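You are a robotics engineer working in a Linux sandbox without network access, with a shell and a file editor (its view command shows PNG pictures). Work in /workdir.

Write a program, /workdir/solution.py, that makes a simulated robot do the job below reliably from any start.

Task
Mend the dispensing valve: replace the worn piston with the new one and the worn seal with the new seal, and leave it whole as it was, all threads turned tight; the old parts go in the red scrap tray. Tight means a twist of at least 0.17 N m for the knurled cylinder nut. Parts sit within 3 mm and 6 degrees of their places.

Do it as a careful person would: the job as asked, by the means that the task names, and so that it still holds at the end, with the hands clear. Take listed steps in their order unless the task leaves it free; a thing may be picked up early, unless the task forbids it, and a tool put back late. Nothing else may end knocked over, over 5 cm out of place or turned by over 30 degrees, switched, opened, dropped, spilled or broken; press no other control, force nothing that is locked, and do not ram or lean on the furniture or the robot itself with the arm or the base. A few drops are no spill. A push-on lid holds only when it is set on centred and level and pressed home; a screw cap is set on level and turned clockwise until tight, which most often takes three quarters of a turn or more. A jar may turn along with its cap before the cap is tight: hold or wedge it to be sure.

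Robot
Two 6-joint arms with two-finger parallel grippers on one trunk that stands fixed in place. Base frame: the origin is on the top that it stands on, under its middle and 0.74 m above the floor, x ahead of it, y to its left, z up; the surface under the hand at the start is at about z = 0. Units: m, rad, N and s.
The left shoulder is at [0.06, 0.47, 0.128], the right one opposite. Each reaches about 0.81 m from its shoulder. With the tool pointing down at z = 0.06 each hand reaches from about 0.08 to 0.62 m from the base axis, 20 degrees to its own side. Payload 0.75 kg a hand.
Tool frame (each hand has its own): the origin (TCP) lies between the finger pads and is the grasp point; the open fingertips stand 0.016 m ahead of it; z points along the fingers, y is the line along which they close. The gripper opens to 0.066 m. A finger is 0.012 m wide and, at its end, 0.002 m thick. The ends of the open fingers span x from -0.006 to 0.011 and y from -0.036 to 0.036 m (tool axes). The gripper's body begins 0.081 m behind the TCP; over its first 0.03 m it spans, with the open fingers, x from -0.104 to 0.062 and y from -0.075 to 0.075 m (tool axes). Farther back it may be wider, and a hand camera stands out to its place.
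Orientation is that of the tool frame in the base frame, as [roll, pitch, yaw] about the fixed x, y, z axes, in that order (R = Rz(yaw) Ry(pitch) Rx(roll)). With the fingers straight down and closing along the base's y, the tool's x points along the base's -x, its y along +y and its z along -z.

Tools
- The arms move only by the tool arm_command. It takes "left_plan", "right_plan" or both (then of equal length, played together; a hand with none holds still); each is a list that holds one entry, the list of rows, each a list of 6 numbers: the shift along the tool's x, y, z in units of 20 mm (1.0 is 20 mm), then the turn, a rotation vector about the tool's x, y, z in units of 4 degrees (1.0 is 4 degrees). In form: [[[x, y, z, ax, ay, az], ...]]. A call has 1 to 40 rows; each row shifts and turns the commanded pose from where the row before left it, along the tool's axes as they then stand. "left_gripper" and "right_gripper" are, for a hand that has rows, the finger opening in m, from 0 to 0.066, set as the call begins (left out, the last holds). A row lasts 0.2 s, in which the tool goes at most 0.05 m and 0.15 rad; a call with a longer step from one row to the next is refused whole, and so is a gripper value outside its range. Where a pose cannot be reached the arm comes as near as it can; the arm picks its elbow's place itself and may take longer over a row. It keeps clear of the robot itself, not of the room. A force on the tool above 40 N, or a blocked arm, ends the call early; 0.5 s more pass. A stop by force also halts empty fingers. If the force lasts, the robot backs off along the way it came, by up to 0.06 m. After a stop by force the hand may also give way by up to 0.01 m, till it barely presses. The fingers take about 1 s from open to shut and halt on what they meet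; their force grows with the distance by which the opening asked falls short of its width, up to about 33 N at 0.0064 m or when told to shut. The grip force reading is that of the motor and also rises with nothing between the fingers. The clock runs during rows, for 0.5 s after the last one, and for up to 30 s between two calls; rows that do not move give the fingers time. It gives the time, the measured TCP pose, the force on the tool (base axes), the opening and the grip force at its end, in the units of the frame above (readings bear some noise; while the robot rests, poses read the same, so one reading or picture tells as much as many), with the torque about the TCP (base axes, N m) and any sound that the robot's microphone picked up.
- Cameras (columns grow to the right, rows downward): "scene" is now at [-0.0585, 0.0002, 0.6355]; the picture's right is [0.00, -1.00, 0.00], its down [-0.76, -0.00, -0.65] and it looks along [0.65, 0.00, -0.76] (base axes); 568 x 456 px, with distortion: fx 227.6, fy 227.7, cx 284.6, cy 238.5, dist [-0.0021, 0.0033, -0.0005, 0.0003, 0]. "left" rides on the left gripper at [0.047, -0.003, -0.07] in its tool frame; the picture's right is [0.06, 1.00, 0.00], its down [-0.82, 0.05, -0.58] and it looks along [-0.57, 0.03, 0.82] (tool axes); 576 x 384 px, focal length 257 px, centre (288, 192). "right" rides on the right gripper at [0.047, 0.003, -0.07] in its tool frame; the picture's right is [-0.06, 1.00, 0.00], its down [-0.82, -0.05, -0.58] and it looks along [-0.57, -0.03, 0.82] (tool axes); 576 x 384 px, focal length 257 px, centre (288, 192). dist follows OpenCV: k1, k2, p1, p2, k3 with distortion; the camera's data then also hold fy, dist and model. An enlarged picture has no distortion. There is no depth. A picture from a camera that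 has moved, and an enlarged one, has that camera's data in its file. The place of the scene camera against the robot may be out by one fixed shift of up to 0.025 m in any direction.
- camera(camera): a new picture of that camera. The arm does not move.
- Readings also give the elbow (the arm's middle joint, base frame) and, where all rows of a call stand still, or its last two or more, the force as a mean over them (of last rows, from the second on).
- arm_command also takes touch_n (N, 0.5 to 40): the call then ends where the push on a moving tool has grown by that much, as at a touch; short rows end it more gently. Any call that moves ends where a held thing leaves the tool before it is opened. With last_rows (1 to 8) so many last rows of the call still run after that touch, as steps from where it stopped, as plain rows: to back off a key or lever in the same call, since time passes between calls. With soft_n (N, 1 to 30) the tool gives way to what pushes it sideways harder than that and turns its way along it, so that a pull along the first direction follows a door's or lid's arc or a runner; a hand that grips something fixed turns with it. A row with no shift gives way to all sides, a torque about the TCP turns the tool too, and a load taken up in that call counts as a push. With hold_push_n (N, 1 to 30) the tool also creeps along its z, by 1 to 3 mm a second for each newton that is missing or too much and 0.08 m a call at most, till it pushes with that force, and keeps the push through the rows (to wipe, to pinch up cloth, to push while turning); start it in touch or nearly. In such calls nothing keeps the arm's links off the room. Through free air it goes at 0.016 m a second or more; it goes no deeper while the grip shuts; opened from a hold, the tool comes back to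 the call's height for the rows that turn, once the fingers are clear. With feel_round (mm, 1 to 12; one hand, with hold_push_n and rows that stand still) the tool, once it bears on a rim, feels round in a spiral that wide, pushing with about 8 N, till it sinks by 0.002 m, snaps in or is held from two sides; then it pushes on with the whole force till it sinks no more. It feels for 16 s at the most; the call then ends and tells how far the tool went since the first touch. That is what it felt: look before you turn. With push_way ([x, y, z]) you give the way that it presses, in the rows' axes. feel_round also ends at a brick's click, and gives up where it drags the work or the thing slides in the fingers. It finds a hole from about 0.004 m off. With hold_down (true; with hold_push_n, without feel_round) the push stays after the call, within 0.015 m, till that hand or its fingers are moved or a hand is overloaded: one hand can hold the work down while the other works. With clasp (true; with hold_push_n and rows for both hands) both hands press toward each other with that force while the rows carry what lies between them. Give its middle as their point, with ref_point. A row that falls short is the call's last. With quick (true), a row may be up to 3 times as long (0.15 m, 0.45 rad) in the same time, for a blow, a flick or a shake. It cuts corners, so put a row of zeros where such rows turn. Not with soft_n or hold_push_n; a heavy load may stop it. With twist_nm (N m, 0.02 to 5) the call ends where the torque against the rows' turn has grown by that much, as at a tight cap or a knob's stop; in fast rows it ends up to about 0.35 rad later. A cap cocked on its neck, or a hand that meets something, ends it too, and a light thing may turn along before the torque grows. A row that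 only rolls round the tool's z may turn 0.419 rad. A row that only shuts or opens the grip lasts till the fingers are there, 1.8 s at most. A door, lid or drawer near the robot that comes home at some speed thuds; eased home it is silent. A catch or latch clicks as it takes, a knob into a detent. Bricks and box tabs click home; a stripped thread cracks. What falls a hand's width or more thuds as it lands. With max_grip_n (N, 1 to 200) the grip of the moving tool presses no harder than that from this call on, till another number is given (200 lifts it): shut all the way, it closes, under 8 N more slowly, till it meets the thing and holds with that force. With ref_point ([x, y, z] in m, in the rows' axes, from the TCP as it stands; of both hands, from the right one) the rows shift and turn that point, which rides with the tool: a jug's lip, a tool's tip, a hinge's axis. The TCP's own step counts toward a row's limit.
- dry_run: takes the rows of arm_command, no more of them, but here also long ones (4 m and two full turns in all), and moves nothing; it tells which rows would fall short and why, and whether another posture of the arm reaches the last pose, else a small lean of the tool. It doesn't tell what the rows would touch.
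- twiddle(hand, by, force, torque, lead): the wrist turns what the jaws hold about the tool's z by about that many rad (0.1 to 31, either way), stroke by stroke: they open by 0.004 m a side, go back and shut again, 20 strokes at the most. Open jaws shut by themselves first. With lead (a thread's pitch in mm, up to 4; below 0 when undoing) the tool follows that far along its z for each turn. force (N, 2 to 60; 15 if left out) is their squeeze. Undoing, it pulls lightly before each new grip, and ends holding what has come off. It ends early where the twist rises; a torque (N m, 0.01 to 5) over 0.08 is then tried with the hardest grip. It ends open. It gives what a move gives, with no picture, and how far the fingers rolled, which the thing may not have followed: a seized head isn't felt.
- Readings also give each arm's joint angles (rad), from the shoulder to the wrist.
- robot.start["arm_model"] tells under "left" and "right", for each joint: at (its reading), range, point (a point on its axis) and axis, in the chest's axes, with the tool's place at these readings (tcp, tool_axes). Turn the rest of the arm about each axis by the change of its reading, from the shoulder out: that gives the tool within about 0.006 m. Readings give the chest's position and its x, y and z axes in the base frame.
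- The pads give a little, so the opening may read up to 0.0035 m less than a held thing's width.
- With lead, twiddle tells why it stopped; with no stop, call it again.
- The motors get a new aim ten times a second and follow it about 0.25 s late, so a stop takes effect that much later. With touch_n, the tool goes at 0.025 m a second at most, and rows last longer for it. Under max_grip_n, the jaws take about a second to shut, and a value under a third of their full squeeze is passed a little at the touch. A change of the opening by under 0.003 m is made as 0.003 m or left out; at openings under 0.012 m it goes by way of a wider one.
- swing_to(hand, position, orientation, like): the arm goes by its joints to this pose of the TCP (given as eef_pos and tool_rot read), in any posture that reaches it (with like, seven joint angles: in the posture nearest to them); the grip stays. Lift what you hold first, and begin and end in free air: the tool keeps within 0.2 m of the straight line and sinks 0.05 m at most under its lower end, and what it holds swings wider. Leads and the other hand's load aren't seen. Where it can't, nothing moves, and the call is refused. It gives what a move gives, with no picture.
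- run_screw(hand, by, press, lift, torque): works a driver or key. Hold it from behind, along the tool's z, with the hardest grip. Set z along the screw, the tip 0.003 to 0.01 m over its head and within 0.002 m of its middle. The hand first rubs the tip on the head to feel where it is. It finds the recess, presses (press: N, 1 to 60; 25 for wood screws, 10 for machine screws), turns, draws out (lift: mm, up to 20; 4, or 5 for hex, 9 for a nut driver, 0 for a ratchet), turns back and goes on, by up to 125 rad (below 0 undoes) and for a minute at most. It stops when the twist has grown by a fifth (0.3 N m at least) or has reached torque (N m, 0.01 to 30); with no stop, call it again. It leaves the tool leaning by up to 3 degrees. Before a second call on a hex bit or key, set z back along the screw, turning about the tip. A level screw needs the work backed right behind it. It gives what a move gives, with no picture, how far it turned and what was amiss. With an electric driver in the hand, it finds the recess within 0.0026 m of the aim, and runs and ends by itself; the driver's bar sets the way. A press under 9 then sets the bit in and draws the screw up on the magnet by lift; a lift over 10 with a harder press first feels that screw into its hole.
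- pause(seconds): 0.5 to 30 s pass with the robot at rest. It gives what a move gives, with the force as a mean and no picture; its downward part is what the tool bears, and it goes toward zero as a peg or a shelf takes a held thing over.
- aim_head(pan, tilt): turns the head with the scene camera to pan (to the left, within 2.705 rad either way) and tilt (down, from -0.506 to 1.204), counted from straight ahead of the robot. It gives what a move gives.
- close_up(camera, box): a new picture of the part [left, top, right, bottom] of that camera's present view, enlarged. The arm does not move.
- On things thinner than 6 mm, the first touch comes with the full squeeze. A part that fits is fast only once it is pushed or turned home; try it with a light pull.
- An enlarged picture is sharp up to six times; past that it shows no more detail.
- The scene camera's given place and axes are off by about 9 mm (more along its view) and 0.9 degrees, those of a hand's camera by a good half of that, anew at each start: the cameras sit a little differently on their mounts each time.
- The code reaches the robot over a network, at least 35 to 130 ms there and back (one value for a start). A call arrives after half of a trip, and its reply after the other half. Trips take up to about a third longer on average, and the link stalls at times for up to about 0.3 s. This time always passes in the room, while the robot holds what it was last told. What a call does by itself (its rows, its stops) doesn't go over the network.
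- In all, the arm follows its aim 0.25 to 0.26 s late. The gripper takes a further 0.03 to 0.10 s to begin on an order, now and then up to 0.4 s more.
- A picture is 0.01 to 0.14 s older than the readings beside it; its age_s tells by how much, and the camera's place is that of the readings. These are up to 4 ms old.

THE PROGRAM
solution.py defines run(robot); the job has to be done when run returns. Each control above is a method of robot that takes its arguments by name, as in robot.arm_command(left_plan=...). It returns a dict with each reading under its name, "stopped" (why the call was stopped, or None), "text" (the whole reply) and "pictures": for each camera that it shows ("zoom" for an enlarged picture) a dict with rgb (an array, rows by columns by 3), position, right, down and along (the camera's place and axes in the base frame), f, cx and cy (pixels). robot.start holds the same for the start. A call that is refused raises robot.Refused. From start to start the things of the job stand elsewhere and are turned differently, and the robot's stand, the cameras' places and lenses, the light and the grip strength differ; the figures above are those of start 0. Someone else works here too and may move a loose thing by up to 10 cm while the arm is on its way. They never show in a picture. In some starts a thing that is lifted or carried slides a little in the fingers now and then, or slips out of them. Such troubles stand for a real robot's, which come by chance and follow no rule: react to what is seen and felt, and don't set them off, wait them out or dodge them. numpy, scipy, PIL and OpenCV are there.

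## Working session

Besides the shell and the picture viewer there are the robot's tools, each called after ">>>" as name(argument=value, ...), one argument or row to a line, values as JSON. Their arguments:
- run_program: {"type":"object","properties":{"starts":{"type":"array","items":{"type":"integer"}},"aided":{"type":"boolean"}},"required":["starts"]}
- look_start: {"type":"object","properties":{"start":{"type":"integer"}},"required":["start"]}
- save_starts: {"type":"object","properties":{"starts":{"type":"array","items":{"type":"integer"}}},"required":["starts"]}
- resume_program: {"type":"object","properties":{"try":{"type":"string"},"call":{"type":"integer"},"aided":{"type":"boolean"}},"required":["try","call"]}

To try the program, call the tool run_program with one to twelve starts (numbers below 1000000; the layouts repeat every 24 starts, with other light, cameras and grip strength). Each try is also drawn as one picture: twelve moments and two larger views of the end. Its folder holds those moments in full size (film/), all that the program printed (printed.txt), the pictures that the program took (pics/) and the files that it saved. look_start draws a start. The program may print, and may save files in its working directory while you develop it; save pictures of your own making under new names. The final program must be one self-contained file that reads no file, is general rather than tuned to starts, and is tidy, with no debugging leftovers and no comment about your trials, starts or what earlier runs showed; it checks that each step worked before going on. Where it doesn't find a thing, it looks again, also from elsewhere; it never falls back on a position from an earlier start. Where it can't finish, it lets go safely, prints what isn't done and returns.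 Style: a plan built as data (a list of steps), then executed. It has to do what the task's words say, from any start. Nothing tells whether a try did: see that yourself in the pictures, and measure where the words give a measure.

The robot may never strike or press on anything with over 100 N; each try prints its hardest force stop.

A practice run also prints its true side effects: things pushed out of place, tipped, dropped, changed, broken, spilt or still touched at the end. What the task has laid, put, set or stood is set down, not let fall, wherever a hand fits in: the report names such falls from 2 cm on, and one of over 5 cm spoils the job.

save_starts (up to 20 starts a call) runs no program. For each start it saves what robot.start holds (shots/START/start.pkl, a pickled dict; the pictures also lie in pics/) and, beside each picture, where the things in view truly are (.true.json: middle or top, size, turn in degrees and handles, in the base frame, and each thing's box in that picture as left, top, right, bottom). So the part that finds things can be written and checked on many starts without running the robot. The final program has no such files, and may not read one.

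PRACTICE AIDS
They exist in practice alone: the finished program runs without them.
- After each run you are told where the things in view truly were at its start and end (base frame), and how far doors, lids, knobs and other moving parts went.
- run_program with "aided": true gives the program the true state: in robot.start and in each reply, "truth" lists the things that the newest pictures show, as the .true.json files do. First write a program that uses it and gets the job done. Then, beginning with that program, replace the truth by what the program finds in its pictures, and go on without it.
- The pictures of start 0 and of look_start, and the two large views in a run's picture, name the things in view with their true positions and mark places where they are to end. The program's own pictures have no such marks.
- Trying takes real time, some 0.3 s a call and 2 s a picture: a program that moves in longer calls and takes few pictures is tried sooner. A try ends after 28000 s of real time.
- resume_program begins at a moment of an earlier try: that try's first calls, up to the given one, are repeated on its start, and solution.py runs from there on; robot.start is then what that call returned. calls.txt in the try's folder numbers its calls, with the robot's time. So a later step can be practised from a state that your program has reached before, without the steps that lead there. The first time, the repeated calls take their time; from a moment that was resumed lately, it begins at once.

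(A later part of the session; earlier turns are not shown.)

```bash
cd /workdir; ls; ls dev; wc -l dev/*.py solution.py solution_v2.py
```

```text
base0.py
dev
dev_bak1
dev_bak2
dev_bak3
dev_bak4
mont.py
pics
runs
shots
solution.py
solution_v1.py
solution_v2.py
start0
arm.py
bench.py
build.py
bundle.py
cal0.pkl
cal2.pkl
cal8.pkl
calls.py
ck.py
dbg.py
dims.py
drops.py
e1.py
e2.py
e3.py
e4.py
e5.py
e6.py
e7.py
ed.py
find.py
geo.py
job.py
kin.py
lg.sh
mkprep.py
model.py
old
plan.py
plot.py
poses.pkl
prep.py
rec.py
see.py
sm.sh
stop.py
t1.py
t10.py
t11.py
t12.py
t13.py
t14.py
t15.py
t16.py
t17.py
t18.py
t19.py
t2.py
t20.py
t21.py
t22.py
t23.py
t24.py
t25.py
t26.py
t27.py
t28.py
t29.py
t3.py
t30.pkl
t30.py
t31.py
t32.py
t33.py
t34.py
t35.py
t36.py
t37.py
t38.py
t39.py
t4.py
t40.py
t41.py
t42.py
t4b.py
t5.py
t6.py
t7.py
t8.py
t9.py
vis.py
   281 dev/arm.py
   245 dev/bench.py
    15 dev/build.py
    47 dev/bundle.py
    10 dev/calls.py
    26 dev/ck.py
   106 dev/dbg.py
    44 dev/dims.py
     2 dev/drops.py
    27 dev/e1.py
    43 dev/e2.py
    73 dev/e3.py
    12 dev/e4.py
    63 dev/e5.py
    10 dev/e6.py
    14 dev/e7.py
     4 dev/ed.py
   154 dev/find.py
    85 dev/geo.py
   550 dev/job.py
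    63 dev/kin.py
    17 dev/mkprep.py
   152 dev/model.py
   220 dev/plan.py
    16 dev/plot.py
     9 dev/prep.py
    15 dev/rec.py
   287 dev/see.py
     1 dev/stop.py
    33 dev/t1.py
    17 dev/t10.py
    19 dev/t11.py
     7 dev/t12.py
    28 dev/t13.py
    11 dev/t14.py
    20 dev/t15.py
    48 dev/t16.py
     4 dev/t17.py
    18 dev/t18.py
    13 dev/t19.py
    22 dev/t2.py
     8 dev/t20.py
    20 dev/t21.py
    19 dev/t22.py
    16 dev/t23.py
    25 dev/t24.py
    60 dev/t25.py
     9 dev/t26.py
    15 dev/t27.py
    13 dev/t28.py
    16 dev/t29.py
    10 dev/t3.py
    33 dev/t30.py
    15 dev/t31.py
    17 dev/t32.py
    22 dev/t33.py
    13 dev/t34.py
    13 dev/t35.py
    19 dev/t36.py
    10 dev/t37.py
    11 dev/t38.py
    14 dev/t39.py
    48 dev/t4.py
    21 dev/t40.py
    11 dev/t41.py
     6 dev/t42.py
     3 dev/t4b.py
    45 dev/t5.py
    26 dev/t6.py
    10 dev/t7.py
    17 dev/t8.py
    23 dev/t9.py
   206 dev/vis.py
  2165 solution.py
  1954 solution_v2.py
  7744 total
```

>>> resume_program(
  try="042_start136",
  call=658,
)

```text
start 136: the program ran to its end; ended at 2028 s after 539 calls; force stops 1, the hardest at 40 N; side effects: none; picture: runs/044_start136/film.png
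truly, at the start (base frame, m): new seal middle [0.172, 0.162, 0.011], turned 121.0 degrees; new piston middle [0.379, 0.006, 0.029], turned 32.0 degrees; blue air cylinder middle [0.3, 0.05, 0.098], turned -90.0 degrees; knurled cylinder nut middle [0.3, 0.079, 0.131], turned -90.0 degrees; knurled cylinder nut middle [0.3, 0.021, 0.131], turned -90.0 degrees; scrap top [0.3, 0.315, 0.004], turned -90.0 degrees; black valve coil middle [0.251, -0.385, 0.016], turned -90.0 degrees; blue valve coil middle [0.343, -0.385, 0.016], turned -90.0 degrees; red scrap tray middle [0.3, 0.315, 0.014], turned -90.0 degrees; manifold bar middle [0.272, -0.6, 0.035], turned -90.0 degrees; knurled coil nut middle [0.435, -0.466, 0.007], turned -90.0 degrees; blue valve coil middle [0.251, -0.323, 0.016], turned -90.0 degrees; black valve coil middle [0.343, -0.323, 0.016], turned -90.0 degrees; knurled coil nut middle [0.435, -0.408, 0.007], turned -90.0 degrees; knurled coil nut middle [0.435, -0.35, 0.007], turned -90.0 degrees; valve leaflet middle [0.564, 0.183, 0.133], turned -92.0 degrees
truly, at the end (base frame, m): blue air cylinder middle [0.3, 0.05, 0.098], turned -90.0 degrees; knurled cylinder nut middle [0.3, 0.021, 0.131], turned 36.0 degrees; knurled cylinder nut middle [0.3, 0.079, 0.131], turned 68.0 degrees; worn piston middle [0.297, 0.324, 0.017], turned -158.0 degrees; worn seal middle [0.275, 0.297, 0.015], turned 27.0 degrees; scrap top [0.3, 0.315, 0.004], turned -90.0 degrees; piston holder middle [0.4, -0.085, 0.019], turned -90.0 degrees; valve leaflet middle [0.564, 0.183, 0.133], turned -92.0 degrees; red scrap tray middle [0.3, 0.315, 0.014], turned -90.0 degrees; black valve coil middle [0.251, -0.385, 0.016], turned -90.0 degrees; blue valve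 coil middle [0.343, -0.385, 0.016], turned -90.0 degrees; manifold bar middle [0.272, -0.6, 0.035], turned -90.0 degrees; knurled coil nut middle [0.435, -0.466, 0.007], turned -90.0 degrees; blue valve coil middle [0.251, -0.323, 0.016], turned -90.0 degrees; black valve coil middle [0.343, -0.323, 0.016], turned -90.0 degrees; knurled coil nut middle [0.435, -0.408, 0.007], turned -90.0 degrees
Trouble: the right nut cannot be got at.
Trouble: the right nut is not where it was.
Trouble: the left nut is nowhere to be seen.
Trouble: the left nut is nowhere to be seen.
Trouble: the left nut is nowhere to be seen.
Trouble: the right arm was stopped: stopped in row 11 (right hand): the force on the tool passed its limit at 40 N (the readings are from after the stop); the commanded pose is now the measured one.
```

```bash
cd /workdir/dev; cat job.py
```

```text
from plan import *
# ---------------------------------------------------------------- moving and looking

ROUND = np.array([[0.1, 0, 0], [0.05, -0.15, 0], [0.05, 0.2, 0], [-0.15, 0.1, 0], [-0.15, -0.15, 0]])


def go(bench, arm, q):
    """Takes an arm to joint angles by a free way."""
    for _ in range(3):
        arm.follow(route(bench, arm, q))
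        if arm.in_step and np.abs(arm.q - q).max() < 0.06:
            return
    raise Trouble("the %s arm did not get there" % arm.side)


def withdraw(bench, *arms):
    for arm in arms:
        if np.abs(arm.q - HOME).max() > 0.07:
            go(bench, arm, HOME)


def travel(bench, arm, tool):
    """Takes a hand to a pose, with the other arm out of its way."""
    withdraw(bench, bench.right if arm is bench.left else bench.left)
    q = arm.angles(tool)
    if q is None:
        raise Trouble("the %s arm cannot reach there" % arm.side)
    go(bench, arm, q)
    log("   travel t %.0f miss" % arm.last["clock"], gap(tool, arm.tool) * 1000, "q", q)  #dev


def calibrate(bench, arm):
    """Finds out where the arm's camera and hand truly are, from its fingers and from several views of the valve."""
    side, sights = (1 if arm is bench.left else -1), 0
    mounted = arm.find_mount()
    for yaw, slant in ((-1.0, -0.5), (-0.1, -0.3), (-1.8, -0.3), (-1.2, -0.1), (-0.6, -0.7), (-1.5, -0.7)):
        tool = viewpoint(bench, arm, EZ * 0.07, side * yaw, slant, [0.015, 0, 0.16 if arm.calibrated else 0.19])
        if tool is not None:
            travel(bench, arm, tool)
            mounted = mounted or arm.find_mount()
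            if mounted and bench.look(arm):
                arm.calibrated, sights = True, sights + 1
            if sights == 3:
                return


def scout(bench, thing, place):
    """Searches round a place for a loose thing with the camera of a hand."""
    for arm in sorted(bench.arms, key=lambda arm: (arm is bench.right) != (apply(inv(arm.base), place)[1] < -0.12)):
        way = place - apply(arm.base, arm.chain.points[1])
        tool = viewpoint(bench, arm, place, np.arctan2(way[1], way[0]), -0.5, [-0.025, 0, 0.24])
        if arm.calibrated and tool is not None:
            arm.grip(0.066)
            travel(bench, arm, tool)
            return bench.search(arm, arm.picture(), thing, place)
    return False


def locate(bench, thing):
    """Makes sure where a thing is: by the head, then with the arms out of its sight, then by the hands' cameras."""
    bench.glance()
    if thing.T is None:
        withdraw(bench, *bench.arms)
        bench.glance()
        bench.chart()
    places = [thing.last_seen, bench.things["tray"].last_seen, *ROUND]
    if thing.T is None and not any(scout(bench, thing, place) for place in places if place is not None):
        raise Trouble("the %s is nowhere to be seen" % thing.name)


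def measure(bench, arm, thing, T, tilt=0.02, rises=(0,)):
    """Fits a thing, expected at T or some mm higher, in a close picture from a hand's camera; None if it is not there."""
    kind, best = thing.kind, (0.45, None)
    view, screens = arm.picture(apply(T, kind.anchor), 1.4 * kind.radius + 0.012), bench.screens(arm, thing)
    shifts = [EZ * rise * MM for rise in rises] + [view.T[:3, k] * way * MM for way in (2, -2, 4.5, -4.5) for k in (1, 0)]
    for shift in shifts:
        found, match = refine(view, kind, moved(T, shift), screens, [0.003, 0.003, kind.leeway(T)] + [tilt] * 3)
        if match.count > 12:
            best = max(best, (match.share, found), key=first)
        if best[0] > 0.8:
            break
    log("   measure", thing.name, "share %.2f n %d" % (best[0], match.count), gap(T @ pose(kind.anchor), best[1] @ pose(kind.anchor)) * 1000 if best[1] is not None else "NONE %.2f" % match.share); keep("measure", view, [(kind.shape, found if best[1] is None else best[1])], screens)  #dev
    return best[1]


def sight(bench, arm, thing):
    """Takes a close look at a thing near the hand, and tells whether it is about where it was expected."""
    kind, before = thing.kind, thing.T
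    if thing.seated:
        bench.look(arm)
        rises = [rise for rise in range(-30, 31, 3) if -0.002 < thing.height + rise * MM < thing.entry]
        T = measure(bench, arm, thing, thing.T, rises=sorted({0, *rises}, key=abs))
        thing.seated = T is not None and np.linalg.norm((T - thing.seat)[:2, 3]) < 0.003
        if thing.seated:
            thing.T = moved(before, (T - before)[:3, 3] * [0, 0, 1])
            return True
    else:
        view, known = arm.picture(thing.middle, 2 * kind.radius + 0.02), bench.screens(arm, thing)
        sure, T = identify(view, kind, known, thing.middle, bench.floor_under(thing), 0.003, before)
        log("   sight", thing.name, "sure %.2f" % sure, gap(thing.T, T)[:3] * 1000 if sure else ""); keep("sight", view, [(thing.kind.shape, T)] if sure else [], known)  #dev
        if sure > 0.5:
            bench.note(thing, T)
            change = gap(before @ pose(kind.anchor), thing.T @ pose(kind.anchor))
            return np.linalg.norm(change[:3]) < 0.015 and np.linalg.norm(change[3:]) < 0.3
    bench.search(arm, arm.picture(), thing, thing.last_seen)
    return False


# ---------------------------------------------------------------- taking and putting

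def gripped(arm, thing, grasp):
    return -0.004 < arm.width - thing.kind.span(grasp) < 0.003


def close_on(arm, thing):
    arm.grip(0)
    if not gripped(arm, thing, inv(thing.T) @ arm.tool):
        raise Trouble("the fingers have missed the %s" % thing.name)


def check_hold(bench, arm, thing):
    """Makes sure that the thing is in the fingers, and measures how it sits there."""
    T = measure(bench, arm, thing, thing.pose, 0.08) if gripped(arm, thing, thing.grasp) else None
    if T is None:
        raise Trouble("the %s is not held as it should be" % thing.name)
    thing.grasp = inv(T) @ arm.tool


def seated_grasp(bench, thing):
    grasp = direct(bench, thing, [thing.seat], True)
    if grasp is None:
        raise Trouble("the %s cannot be got at" % thing.name)
    return grasp


def reach_for(bench, arm, thing, grasp):
    """Brings the open fingers round a thing."""
    arm.grip(clear_of(thing.kind.span(grasp)))
    travel(bench, arm, backed(thing.T @ grasp))
    if not sight(bench, arm, thing):
        raise Trouble("the %s is not where it was" % thing.name)
    arm.move(thing.T @ grasp)
    if thing.seated:
        bench.look(arm)
    else:
        T = measure(bench, arm, thing, thing.T)
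        if T is None:
            raise Trouble("the %s is not between the fingers" % thing.name)
        thing.T = T
    arm.settle(thing.T @ grasp, 0.0012)


def take(bench, arm, thing, grasp):
    """Grips a thing and lifts it clear."""
    reach_for(bench, arm, thing, grasp)
    close_on(arm, thing)
    if thing.seated and thing.kind is NUT:
        unscrew(bench, arm, thing)
    thing.arm, thing.grasp, thing.planned, thing.seated = arm, grasp, grasp, False
    lift(arm, thing)
    thing.margin, thing.snags = MARGIN, 0
    check_hold(bench, arm, thing)


def lift(arm, thing):
    start, by = arm.tool, rise(thing.pose)
    arm.move(moved(start, EZ * by), pace=0.006, free=False)
    if arm.tool[2, 3] - start[2, 3] < by / 3:
        raise Trouble("the %s does not come away" % thing.name)


def release(arm, thing, T):
    """Opens the fingers and draws them off a thing that is then at T."""
    thing.arm, thing.T = None, T
    arm.grip(clear_of(thing.kind.span(inv(T) @ arm.tool)))
    arm.move(backed(arm.tool), pace=0.008)


def hover(bench, arm, thing, places):
    """Carries the held thing to over the handiest of some places, and gives that place."""
    slid = np.any(np.abs(gap(thing.planned, thing.grasp)) > np.repeat([0.003, 0.08], 3))
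    for grasp in [thing.grasp] * int(slid) + [thing.planned]:
        _, place = stance(arm, thing, places, grasp, bench.cloud(thing))
        if place is not None:
            travel(bench, arm, moved(place @ thing.grasp, EZ * rise(place)))
            return place
    raise Trouble("there is no room to put the %s" % thing.name)


def set_down(bench, arm, thing, places, tray=None, blind=False):
    """Sets the held thing down on the mat, or in the tray."""
    place = hover(bench, arm, thing, places)
    if tray and not bench.stays(arm, arm.picture(), tray):
        raise Trouble("the tray is not where it was")
    if not blind:
        check_hold(bench, arm, thing)
    arm.move(moved(place @ thing.grasp, -0.002 * EZ), pace=0.005, free=False)
    release(arm, thing, moved(thing.kind.settled(place), (thing.middle - apply(place, thing.kind.anchor)) * [1, 1, 0]))
    sight(bench, arm, thing)


def fetch(bench, thing, places):
    """Takes a thing into the left hand, held so that it can be put at one of its places; by way of the mat if need be."""
    for _ in range(5):
        locate(bench, thing)
        way = direct(bench, thing, places(bench, thing), thing.seated or places is seat_places)
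        if way is not None:
            return take(bench, bench.left, thing, way)
        way = None if thing.seated else relay(bench, thing) or relay(bench, thing, anyhow=True)
        if way is None:
            if not thing.seated:
                scout(bench, thing, thing.middle)
            thing.margin /= 3
            break
        arm, grasp, rest = way
        take(bench, arm, thing, grasp)
        set_down(bench, arm, thing, rest)
    raise Trouble("the %s cannot be got at" % thing.name)


def dislodge(bench, thing):
    """Pushes a loose thing that the fingers cannot take, or that shows only faintly where it lies, into the open."""
    thing.snags = 0
    withdraw(bench, *bench.arms)
    seen = thing.T is not None or bench.search(bench.head, bench.head.picture(thing.last_seen, 0.25), thing, least=0.3)
    way = shove(bench, thing) if seen else None
    log("   dislodge", thing.name, seen and thing.middle * 1000, way and (way[0].side, way[2] * 1000, way[1][:3, 2]))  #dev
    if way is not None:
        arm, tool, shift = way
        arm.grip(0.006)
        travel(bench, arm, backed(tool))
        bench.look(arm)
        arm.settle(tool, 0.0015)
        thing.T = moved(thing.T, shift)
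        thing.lost()
        arm.move(moved(tool, shift), pace=0.004, free=False)
        arm.move(backed(arm.tool), free=False)
        withdraw(bench, arm)


def empty_hands(bench):
    """After a mishap, leaves what is still held at a safe place and draws the hands back."""
    for arm in bench.arms:
        thing = bench.held_by(arm)
        if thing and not gripped(arm, thing, thing.grasp):
            if thing.over_seat(0.015):
                thing.arm, thing.T, thing.seated = None, thing.seat, True
            else:
                thing.lost()
        elif thing and thing.over_seat(0.004) and thing.height < 0.012:
            thing.seated = True
            return release(arm, thing, moved(thing.seat, EZ * thing.height))
        elif thing:
            if thing.over_seat(0.02):
                arm.move(moved(arm.tool, EZ * rise(thing.pose)), pace=0.006, free=False)
            T = measure(bench, arm, thing, thing.pose, 0.3, (0, -6, -12, -18))
            thing.grasp = thing.grasp if T is None else inv(T) @ arm.tool
            return set_down(bench, arm, thing, parking_places(bench, thing, any_way=True), blind=True)
        hemmed_in = room(arm.tool, arm.width, bench.cloud()) < 0.015
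        if hemmed_in or arm.width < 0.03:
            arm.grip(np.clip(arm.width + 0.01, 0.034, 0.066))
        if hemmed_in:
            arm.move(backed(arm.tool))


# ---------------------------------------------------------------- fitting

def insert(bench, arm, thing):
    """Lowers the held thing into the mouth of its seat and gives that seat as found.

    Where it seems caught, it is set on the rim on purpose to learn the rim's height, and then tried round the middle.
    """
    seat, rim = hover(bench, arm, thing, seat_places(bench, thing)), thing.entry
    for attempt, (x, y) in enumerate([(0, 0), (0, 0), (4.5, 0), (0, 0), (1.5, 0), (-1.5, 0), (0, 1.5), (0, -1.5)]):
        mouth = seat @ pose([x * MM, y * MM, thing.entry])
        arm.move(moved(mouth @ thing.grasp, EZ * 0.006))
        if attempt < 2:
            bench.look(arm)
            check_hold(bench, arm, thing)
        arm.settle(moved(mouth @ thing.grasp, EZ * 0.005), 0.002)
        foot = inv(thing.grasp)[:3, 3]
        arm.trim(foot, mouth[:3, 3])
        arm.sink(foot, thing.height - thing.entry + 0.006)
        log("   sunk to", (thing.pose[:3, 3] - seat[:3, 3]) * 1000, "rim %.1f" % (rim * 1000), "tilt", thing.pose[:2, 2] * 1000)  #dev
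        if x > 3:
            rim = max(rim, thing.height)
        elif thing.height < rim - 0.0015:
            return moved(seat, (thing.pose - seat)[:3, 3] * [0.5, 0.5, 0])
    raise Trouble("the %s does not go in" % thing.name)


def push(arm, home, stride, most):
    """Lowers the tool to a pose in short moves, pushing harder, up to the most, whenever it makes little headway."""
    force, left = 0, gap(home, arm.tool)
    while left[2] > 0.002 and force <= most and np.linalg.norm(left[:2]) < 0.007:
        before, step = left[2], min(0.004 if force else stride, left[2] + 0.001)
        arm.move(moved(home, EZ * (before - step)), pace=0.003, force=-force * EZ)
        left = gap(home, arm.tool)
        log("   pushed with", force, left[:3] * 1000)  #dev
        force += 7 * (before - left[2] < step / 2)


def put_in(bench, arm, thing):
    """Brings the held thing as far into its seat as the grip will push it, and lets go of it."""
    seat = insert(bench, arm, thing)
    push(arm, seat @ thing.grasp, max(thing.entry / 6, 0.005), 21)
    if thing.height > (0.85 * thing.entry if thing.over_seat(0.007) else 0.002):
        raise Trouble("the %s is stuck above its seat" % thing.name)
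    thing.seated = True
    release(arm, thing, moved(thing.seat, EZ * max(thing.height, 0)))


def press(bench, arm, thing):
    """Presses a thing that stands in its seat home, with the fingertips on its top; a stop by force is no harm here."""
    tips = pose(EZ * thing.kind.height, down(-np.pi / 2)) @ pose(-TIPS)
    _, T = stance(arm, thing, thing.kind.alike(thing.T), tips, bench.cloud(thing))
    if T is None:
        raise Trouble("there is no room to press the %s home" % thing.name)
    home = moved(T @ tips, -EZ * thing.height)
    travel(bench, arm, backed(T @ tips))
    arm.grip(0.012 if thing.kind is SEAL else 0.004)
    arm.move(moved(T @ tips, EZ * 0.006))
    bench.look(arm)
    arm.settle(moved(T @ tips, EZ * 0.004), 0.0015)
    with suppress(Trouble):
        if thing.height > 0.002:
            push(arm, home, 0.006, 28)
        arm.move(home, pace=0.003, force=-21 * EZ)
    thing.T = thing.seat
    log("   pressed to", (arm.tool - home)[:3, 3] * 1000)  #dev
    arm.move(backed(T @ tips), pace=0.008, free=False)
    arm.grip(clear_of(thing.kind.width))


# ---------------------------------------------------------------- the nuts

PITCH = 0.001
STROKE = 2.85
TIGHT = 0.19


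def astray(arm, nut):
    """Whether the fingers are working their way off a nut on its stud."""
    return np.linalg.norm((arm.tool - nut.seat)[:2, 3]) > 0.004 or arm.width < nut.kind.width - 0.0012


def regrip(bench, arm, nut, to):
    """Lets go of a nut on its stud, turns the wrist back and centres the open fingers on the nut again."""
    arm.grip(nut.kind.width + 0.018)
    if astray(arm, nut):
        arm.move(moved(arm.tool, (nut.seat - arm.tool)[:3, 3] * [1, 1, 0]), pace=0.003)
    arm.roll(to)
    T = measure(bench, arm, nut, nut.T, 0.01)
    if T is None or np.linalg.norm((T - nut.seat)[:2, 3]) > 0.004:
        raise Trouble("the %s is not on its stud" % nut.name)
    nut.T = moved(nut.T, (T - nut.T)[:3, 3] * [0, 0, 0.5])
    level = pose(apply(nut.T, nut.kind.grasp(0)[:3, 3]), swing(arm.tool[:3, 2], -EZ) @ arm.tool[:3, :3])
    arm.settle(level, 0.0012)


def turn(arm, nut, to, sink=0.0):
    start = arm.q[5]
    arm.roll(to, sink=sink)
    nut.T = moved(nut.T, EZ * max(PITCH * (arm.q[5] - start) / (2 * np.pi), -nut.height))


def unscrew(bench, arm, nut):
    """Undoes the gripped nut stroke by stroke, in steps while it may be tight, until a light pull lifts it."""
    for stroke in range(18):
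        while arm.aim[5] < STROKE - 0.1 and not astray(arm, nut):
            turn(arm, nut, min(arm.aim[5] + 0.8, STROKE) if nut.height < 0.0007 else STROKE)
        if nut.height > 0.0066 or stroke > 11:
            before = arm.tool
            arm.move(moved(before, EZ * 0.009), pace=0.003, free=False)
            log("   stroke: height %.1f pulled %.1f" % (nut.height * 1000, (arm.tool - before)[2, 3] * 1000))  #dev
            if arm.tool[2, 3] - before[2, 3] > 0.0056:
                return
        regrip(bench, arm, nut, -STROKE)
        close_on(arm, nut)
    raise Trouble("the %s does not come off" % nut.name)


def run_down(bench, arm, nut):
    """Turns the gripped nut, which has just been set on its stud, in quick strokes to well short of its seat."""
    for _ in range(int((nut.height - 0.0012) / (PITCH * STROKE / np.pi))):
        turn(arm, nut, -STROKE, 0.003)
        log("   run down: height %.1f twist %.3f" % (nut.height * 1000, arm.twist))  #dev
        regrip(bench, arm, nut, STROKE)
        close_on(arm, nut)


def wind(arm, nut):
    """Turns the gripped nut on in steps, short ones where it resists; gives the twist that it has borne in one stroke."""
    twists = np.zeros(8)
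    while np.sum(twists[-8:] > 0.16) < 5 and twists[-2:].min() < 0.3:
        stiff = twists[-3:].max() > 0.09
        if astray(arm, nut) or arm.aim[5] < (-3.0 if stiff else -2.5):
            break
        turn(arm, nut, arm.aim[5] - (0.04 if stiff else 0.2))
        twists = np.r_[twists, arm.twist]
    log("   wound to q6 %.2f h %.1f w %.4f g %.0f off %.1f" % (arm.q[5], nut.height * 1000, arm.width, arm.last[arm.side + "_gripper_force"], np.linalg.norm((arm.tool - nut.seat)[:2, 3]) * 1000), len(twists) - 8, twists[-12:], "max %.2f" % twists.max())  #dev
    return np.sort(twists)[-3:].mean()


def tighten(bench, arm, nut):
    """Winds the gripped nut on stroke by stroke, and tells whether it has become tight on its seat."""
    for _ in range(10):
        if wind(arm, nut) > TIGHT and nut.height < 0.002:
            return True
        regrip(bench, arm, nut, STROKE)
        close_on(arm, nut)
    return False


# ---------------------------------------------------------------- the steps; each tells whether its aim is reached

def survey(bench, _):
    for arm in bench.arms:
        withdraw(bench, arm)
    for pan, tilt in ((0.15, 1.05), (-0.1, 0.95), (0.4, 0.95)):
        bench.head.turn(pan, tilt)
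        valve = bench.find_valve(bench.head, bench.head.picture(), np.array([0.3, 0.05, 0]), 0.3)
        if valve is not None:
            bench.head.fix = inv(valve)
            for arm in bench.arms:
                arm.valve = pose(valve[:3, 3] * [1, 1, 0], rot(EZ * rotvec(valve)[2]))
            bench.glance()
            bench.chart()
            return True
    raise Trouble("the valve is nowhere to be seen")


def get_ready(bench, _):
    for arm in (bench.right, bench.left):
        if not arm.calibrated:
            calibrate(bench, arm)
    return bench.left.calibrated


def find(bench, thing):
    locate(bench, thing)
    return True


def take_off(bench, thing):
    if thing.on_valve:
        fetch(bench, thing, parking_places)
        set_down(bench, bench.left, thing, parking_places(bench, thing))
    locate(bench, thing)
    return not thing.on_valve


def scrap(bench, thing):
    locate(bench, bench.things["tray"])
    locate(bench, thing)
    if not bench.scrapped(thing):
        fetch(bench, thing, tray_places)
        set_down(bench, bench.left, thing, tray_places(bench, thing), bench.things["tray"])
    return bench.scrapped(thing)


def fit_on(bench, thing):
    arm = bench.left
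    if thing.seated:
        travel(bench, arm, backed(thing.T @ seated_grasp(bench, thing)))
    else:
        fetch(bench, thing, seat_places)
        put_in(bench, arm, thing)
    if not sight(bench, arm, thing):
        return False
    if thing.kind is SEAL or (thing.height > 0.002 and thing.kind is not SPRING):
        press(bench, arm, thing)
        sight(bench, arm, thing)
    if thing.seated and np.all(np.abs(gap(thing.T, thing.seat)) < [0.002] * 3 + [0.1] * 3):
        return True
    take_off(bench, thing)
    return False


def fasten(bench, nut):
    arm = bench.left
    if nut.seated:
        reach_for(bench, arm, nut, seated_grasp(bench, nut))
        close_on(arm, nut)
    else:
        fetch(bench, nut, seat_places)
        insert(bench, arm, nut)
        nut.T, nut.arm, nut.seated = moved(nut.seat, EZ * nut.height), None, True
        run_down(bench, arm, nut)
    tight = tighten(bench, arm, nut)
    release(arm, nut, nut.seat if tight else nut.T)
    if not tight:
        take_off(bench, nut)
    return tight and sight(bench, arm, nut) and abs(nut.height) < 0.002


def stand_back(bench, _):
    empty_hands(bench)
    withdraw(bench, *bench.arms)
    return True


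PLAN = [
    ("look over the bench", survey, None),
    ("find out where the hands truly are", get_ready, None),
    ("find the new seal", find, "new seal"),
    ("find the new piston", find, "new piston"),
    ("take off the left nut", take_off, "left nut"),
    ("take off the right nut", take_off, "right nut"),
    ("take off the cylinder", take_off, "cylinder"),
    ("take off the spring", take_off, "spring"),
    ("put the worn piston in the tray", scrap, "worn piston"),
    ("put the worn seal in the tray", scrap, "worn seal"),
    ("fit the new seal", fit_on, "new seal"),
    ("fit the new piston", fit_on, "new piston"),
    ("fit the spring", fit_on, "spring"),
    ("fit the cylinder", fit_on, "cylinder"),
    ("screw the right nut tight", fasten, "right nut"),
    ("screw the left nut tight", fasten, "left nut"),
    ("take the hands clear", stand_back, None),
]


def carry_out(bench, step, name):
    """Tries a step until its aim is reached, emptying the hands after each mishap; tells whether it was."""
    thing = bench.things.get(name)
    for attempt in range(12):
        try:
            if attempt:
                empty_hands(bench)
            if attempt and thing and thing.last_seen is not None and not thing.seated:
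                thing.snags += 1
                if thing.snags == 3:
                    dislodge(bench, thing)
            if step(bench, thing):
                return True
        except (Trouble, bench.robot.Refused) as trouble:
            print("Trouble: %s." % trouble)
            log("  TROUBLE", trouble, "| call", bench.robot.number()); bench.robot.troubled()  #dev
    return False


def run(robot):
    bench = Bench(robot)
    for number, (words, step, name) in enumerate(PLAN):
        if not carry_out(bench, step, name):
            carry_out(bench, stand_back, None)
            print("Not done: %s." % "; ".join(words for words, _, _ in PLAN[number:-1]))
            return
    print("The valve is mended.")
```

```bash
cd /workdir/dev; cat lg.sh; W=150 ./lg.sh 044_start136 | head -120; cat ../runs/044_start136/printed.txt
```

```text
#!/bin/bash
# lg.sh run [from-step-regex] : condensed log
awk -v s="${2:-^==}" '$0~s{on=1} on' /workdir/runs/$1/log.txt | grep -v "guess tilt" | awk '/^      \[d/{printf " %s",$1;next}{printf "\n%s",$0}END{print ""}' | sed -e 's/  */ /g' -e "s/'left_//g" -e "s/, 'sound': None, 'stopped': None//" | cut -c1-${W:-190}

== 14 screw the right nut tight call 661 t 1195 [d001]
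 tray amiss 0 of 16731
 travel t 1202 miss [ 3.49 0.65 -7.47 21.15 5.45 0.56] q [ 1.14 -0.23 1.95 -0.07 0.99 -0.02]
 seek right nut [-20.82 -61.34 8. ] sure 0.38 [d002]
 seek right nut [-28.15 2.83 8. ] sure 0.09 [d003]
 seek right nut [-28.15 -35.67 8. ] sure 0.32 [d004]
 seek right nut [28.68 39.49 8. ] sure 0.12 [d005]
 seek right nut [-4.32 52.33 8. ] sure 0.03 [d006]
 TROUBLE the right nut cannot be got at | call 670 [d007]
 seek right nut [-28.15 -43.01 8. ] sure 0.36 [d008]
 seek right nut [-20.17 -46.5 8. ] sure 0.35 [d009]
 seek right nut [348.33 223. 8. ] sure -0.21 [d010]
 seek right nut [346.5 245. 8. ] sure 0.12 [d011]
 seek right nut [326.33 237.67 8. ] sure 0.10 [d012]
 tray amiss 0 of 7578 [d013]
 seek right nut [-28.15 -41.17 8. ] sure 0.37 [d014]
 seek right nut [-29.33 -42.83 8. ] sure 0.37 [d015]
 tray amiss 0 of 16731
 travel t 1223 miss [-2.56 -3.56 -0.13 11.98 1.68 -5.96] q [ 1.14 -0.22 2. -0.07 0.93 -0.02]
 seek right nut [-20.82 -63.17 8. ] sure 0.35 [d016]
 seek right nut [-28.15 -32.01 8. ] sure 0.29 [d017]
 seek right nut [-28.15 2.83 8. ] sure 0.09 [d018]
 seek right nut [30.52 39.49 8. ] sure 0.12 [d019]
 seek right nut [-4.32 54.16 8. ] sure 0.05 [d020]
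 travel t 1234 miss [ 1.56 2.33 1.14 9.05 -24.2 6.86] q [-0.28 -0.42 2.17 0.42 1.55 -1.83]
 seek right nut [-33. -29.33 132. ] sure 0.17 [d021]
 seek right nut [ 84.63 105.76 8. ] sure 0.72 [d022]
 travel t 1243 miss [ -5.19 2.81 -11.64 21.13 29.46 3.15] q [ 0.76 0.39 1.58 -0.06 1.22 0.21]
 sight right nut sure 0.54 [-6.14 5.69 15.41] [d023]
 TROUBLE the right nut is not where it was | call 697 [d024]
 tray amiss 0 of 16731
 travel t 1253 miss [ 3.04 -0.9 1.2 -3.14 -7.53 -2.02] q [0.48 0.39 1.69 0.5 1.22 1.25]
 sight right nut sure 0.78 [2.14 0.66 1.92] [d025]
 move t 1257 miss [ 0.72 -0.31 1.93 -2.28 -3.44 3.51] w 0.0348 F [4.5, -2.5, 1.4]
 measure right nut share 0.70 n 186 [-0.44 -0.05 -0.84 0.58 -0.11 -0. ] [d026]
 move t 1259 miss [-0.55 0.93 -2.46 4.26 4.21 0.18] w 0.0348 F [-1.4, 2.6, -0.5]
 move t 1261 miss [-0.64 0.13 -0.79 0.57 0.48 -1.63] w 0.0348 F [-1.9, 0.9, -2.1]
 move t 1265 miss [-2.39 1.17 -1.23 2.44 3.93 -3.76] w 0.0207 F [-2.5, 1.2, -3.8]
 measure right nut share 0.63 n 217 [ 0.27 0.11 0.54 -39.17 4.61 0.42] [d027]
 travel t 1278 miss [-0.79 1.17 1.41 -0.35 -4.05 -0.51] q [ 0.96 0.1 2.35 1.21 0.82 -2.16]
 measure right nut share 0.63 n 232 [ 0.08 0.04 -0.02 -82.33 15.34 108.68] [d028]
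 move t 1281 miss [ 0.24 -1.44 2.48 -10.13 1.08 1.99] w 0.0207 F [0.5, 4.1, 2.6]
 move t 1286 miss [ 0.98 -1.99 2.55 -7.47 -5.57 -1.54] w 0.0348 F [2.1, -2.3, -3.3]
 sight right nut sure 0.87 [-13.8 -7.94 0.81] [d029] [d030]
 gone: left nut
 seek left nut [-72.82 269.52 8. ] sure 0.30 [d031]
 seek left nut [-20.17 -46.5 8. ] sure 0.31 [d032]
 tray amiss 0 of 3339
 travel t 1310 miss [-1.21 0.33 -1.33 6.33 8.77 5.76] q [1.03 0.05 2.22 0.63 0.86 1.45]
 sight right nut sure 0.75 [-1.31 -1.67 0.61] [d033]
 move t 1314 miss [ 0.7 -0.07 -2.19 2.81 -0.26 -3.93] w 0.0348 F [0.7, 0.6, 1.2]
 measure right nut share 0.74 n 339 [ 0.17 0.25 -1.05 8.06 -5.94 -1.24] [d034]
 move t 1316 miss [ 1.21 0.06 0.78 -2.96 0.37 1.17] w 0.0348 F [1.2, -1.1, -3.3]
 move t 1321 miss [-0.49 0.98 -0.15 -2.92 -4.29 -1.87] w 0.0204 F [1.3, 0.5, -2.7]
 measure right nut share 0.72 n 233 [-1.7 0.81 -1.22 0.02 -0.01 -4.69] [d035]
 travel t 1327 miss [-0.46 1.88 -0.96 6.22 3.4 -1.11] q [ 1.37 0.12 2.14 0.21 0.45 -0.46]
 measure right nut share 0.74 n 291 [-4.53 -0.59 0.02 -1.31 1.08 0.63] [d036]
 move t 1331 miss [-0.16 -2.32 0.85 -4.11 -0.46 -5.03] w 0.0204 F [-1.8, 2.2, 0.4]
 move t 1335 miss [ 0.16 -1.76 1.2 -3.97 -4.22 -0.17] w 0.0344 F [2.2, -4.8, -2.0]
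 sight right nut sure 0.90 [-0.51 7.42 -0.74] [d037] [d038]
 seek left nut [-41.66 34.85 8. ] sure 0.33 [d039]
 seek left nut [-41.66 36.69 8. ] sure 0.44 [d040]
 seek left nut [-42.17 36. 8. ] sure 0.44 [d041]
 seek left nut [-27.5 -42.83 8. ] sure 0.35 [d042]
 tray amiss 0 of 18
 travel t 1345 miss [-1. 0.3 -1.05 2. 5.31 -6.17] q [ 1.42 0.34 1.67 -0.07 1.19 0.09]
 sight right nut sure 1.06 [-1.49 -1.12 0.79] [d043]
 move t 1348 miss [-0.68 -1.06 0.67 -5.29 1.48 0.44] w 0.0344 F [-0.7, -0.5, 0.0]
 measure right nut share 0.86 n 311 [-0.1 0.36 -0.22 -1.54 -3.82 -0.03] [d044]
 move t 1350 miss [ 1.05 -0.7 0.39 -3.71 -2.08 -0.15] w 0.0344 F [0.5, -2.6, -0.2]
 move t 1355 miss [-0.4 1.35 -2.43 5.59 1.92 -0.98] w 0.0207 F [-0.6, -0.3, -4.0]
 measure right nut share 0.94 n 234 [-0.99 0.83 -0.32 1.39 -0.86 0. ] [d045]
 travel t 1360 miss [-1.32 1. -0.75 4.12 5.4 1.68] q [ 1.08 0.62 0.88 -0.07 1.71 -0.25]
 move t 1362 miss [ 0.54 -0.45 0.02 -2.14 -2.74 -3.33] w 0.0207 F [-6.5, 9.5, -4.7]
 look share 1.00 n 41 [ 0.38 -0.48 -0.42 11.58 0.58 5.32] [d046]
 measure right nut share 0.96 n 235 [ -0.19 0.23 0.61 -11.44 14.19 -0. ] [d047]
 move t 1364 miss [ 1.03 -0.2 -2.39 4.26 1.1 -0.78] w 0.0207 F [-1.7, 3.6, -1.6]
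 move t 1366 miss [ 0.55 -0.68 -3.96 1.74 1.64 6.16] w 0.0207 F [7.5, -13.7, 2.8]
 move t 1368 miss [ 0.43 0.16 -4.91 4.92 1.14 1.13] w 0.0207 F [7.9, -15.0, 3.2]
 move t 1370 miss [-0.09 0.21 -2.89 4.4 2.51 -1.17] w 0.0207 F [8.6, -15.3, 3.0]
 trimmed in 0 [ 0.12 -0.27]
 sunk to [-0.07 -0.14 9.06] rim 9.3 tilt [ 6.09 -9.33]
 move t 1374 miss [-0.46 -0.39 -0.62 0.63 3.27 -1.05] w 0.0207 F [8.7, -15.9, 3.0]
 look share 1.00 n 40 [ 0.35 0.78 -0.09 12.25 -1.2 3.69] [d048]
 measure right nut share 0.95 n 234 [ 0.01 0.05 0.05 1.47 -10.89 -0.02] [d049]
 trimmed in 3 [-0.33 0.05]
 sunk to [ 0.74 -0.09 7.42] rim 9.3 tilt [ -3.8 -16.24]
 run down: height 7.0 twist 0.028
 measure right nut share 0.89 n 314 [ 1.04 -1.8 -0.75 -1.71 -1.61 -0. ] [d050]
 move t 1390 miss [-1.07 -0.79 0.4 1.65 -3.74 -1.16] w 0.0385 F [7.2, -14.7, 2.8]
 run down: height 5.7 twist 0.012
 measure right nut share 0.93 n 314 [ 1. -1.83 -0.13 -2.52 -2.46 0. ] [d051]
 move t 1403 miss [ 0.31 0.57 2.72 -4.95 0.72 1.18] w 0.0385 F [-4.2, 7.2, -3.2]
 move t 1405 miss [-0.74 1.48 -0.26 0.48 1.76 1.15] w 0.0385 F [5.3, -10.4, 3.8]
 run down: height 4.8 twist 0.015
 measure right nut share 0.92 n 316 [ 0.88 -1.8 0.1 -3.5 -1.98 0. ] [d052]
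 run down: height 3.9 twist 0.024
 measure right nut share 0.91 n 314 [ 0.95 -1.74 -0.04 -2.94 -1.71 0. ] [d053]
 move t 1429 miss [-0.03 1.89 2.49 5.12 -1.43 0.31] w 0.0385 F [-0.9, 2.7, 0.4]
 move t 1431 miss [-0.67 0.98 -3.22 6.79 2.64 -3.07] w 0.0385 F [4.7, -8.2, 3.1]
 move t 1433 miss [ 0.07 -0.61 0.97 -2.14 2.1 -2.7 ] w 0.0385 F [-3.0, 4.6, -5.1]
 run down: height 3.0 twist -0.002
 measure right nut share 0.91 n 316 [ 0.47 -1.87 -0.22 -2.05 -1.78 -0. ] [d054]
 run down: height 2.0 twist 0.039
 measure right nut share 0.90 n 316 [ 0.99 -1.68 -0.11 -2.14 -1.59 0. ] [d055]
 move t 1457 miss [ 0.58 -0.22 0.04 -4.27 -3.12 1.06] w 0.0385 F [-2.2, 5.8, -1.8]
 wound to q6 -2.55 h 1.1 w 0.0204 g 28 off 1.0 27 [ 0.02 0.02 0. 0.04 0.01 0.02 -0.01 0.02 -0.02 0.03 -0. 0.03] max 0.04
 measure right nut share 0.90 n 314 [ 1.03 -1.75 0.13 -2.16 -1.95 0. ] [d056]
 wound to q6 1.13 h 0.8 w 0.0196 g 29 off 5.1 15 [0. 0.03 0.18 0.23 0.16 0.19 0.16 0.16 0.05 0.01 0.07 0.02] max 0.23
 move t 1514 miss [-0.22 0.27 0.38 -3.04 -4.26 -1.86] w 0.0348 F [4.5, -8.1, 5.4]
 look share 0.61 n 356 [ 0.73 1.5 -0.98 -7.75 6.98 -0.51] [d057]
 measure right nut share 0.94 n 317 [-0.39 0.02 1.55 2.58 7.42 0. ] [d058]
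== 15 screw the left nut tight call 850 t 1514 [d059]
 seek left nut [-12.83 -52. 8. ] sure 0.31 [d060]
 seek left nut [-256.67 325.67 8. ] sure -0.16 [d061]
 tray amiss 0 of 16731 [d062]
 seek left nut [-27.5 -41. 8. ] sure 0.36 [d063]
 tray amiss 0 of 16731
 travel t 1527 miss [-0.97 2.08 1.76 -0.64 7.88 5.21] q [ 0.78 -0.49 2.22 -0.09 0.97 0. ]
Trouble: the right nut cannot be got at.
Trouble: the right nut is not where it was.
Trouble: the left nut is nowhere to be seen.
Trouble: the left nut is nowhere to be seen.
Trouble: the left nut is nowhere to be seen.
Trouble: the right arm was stopped: stopped in row 11 (right hand): the force on the tool passed its limit at 40 N (the readings are from after the stop); the commanded pose is now the measured one.
```

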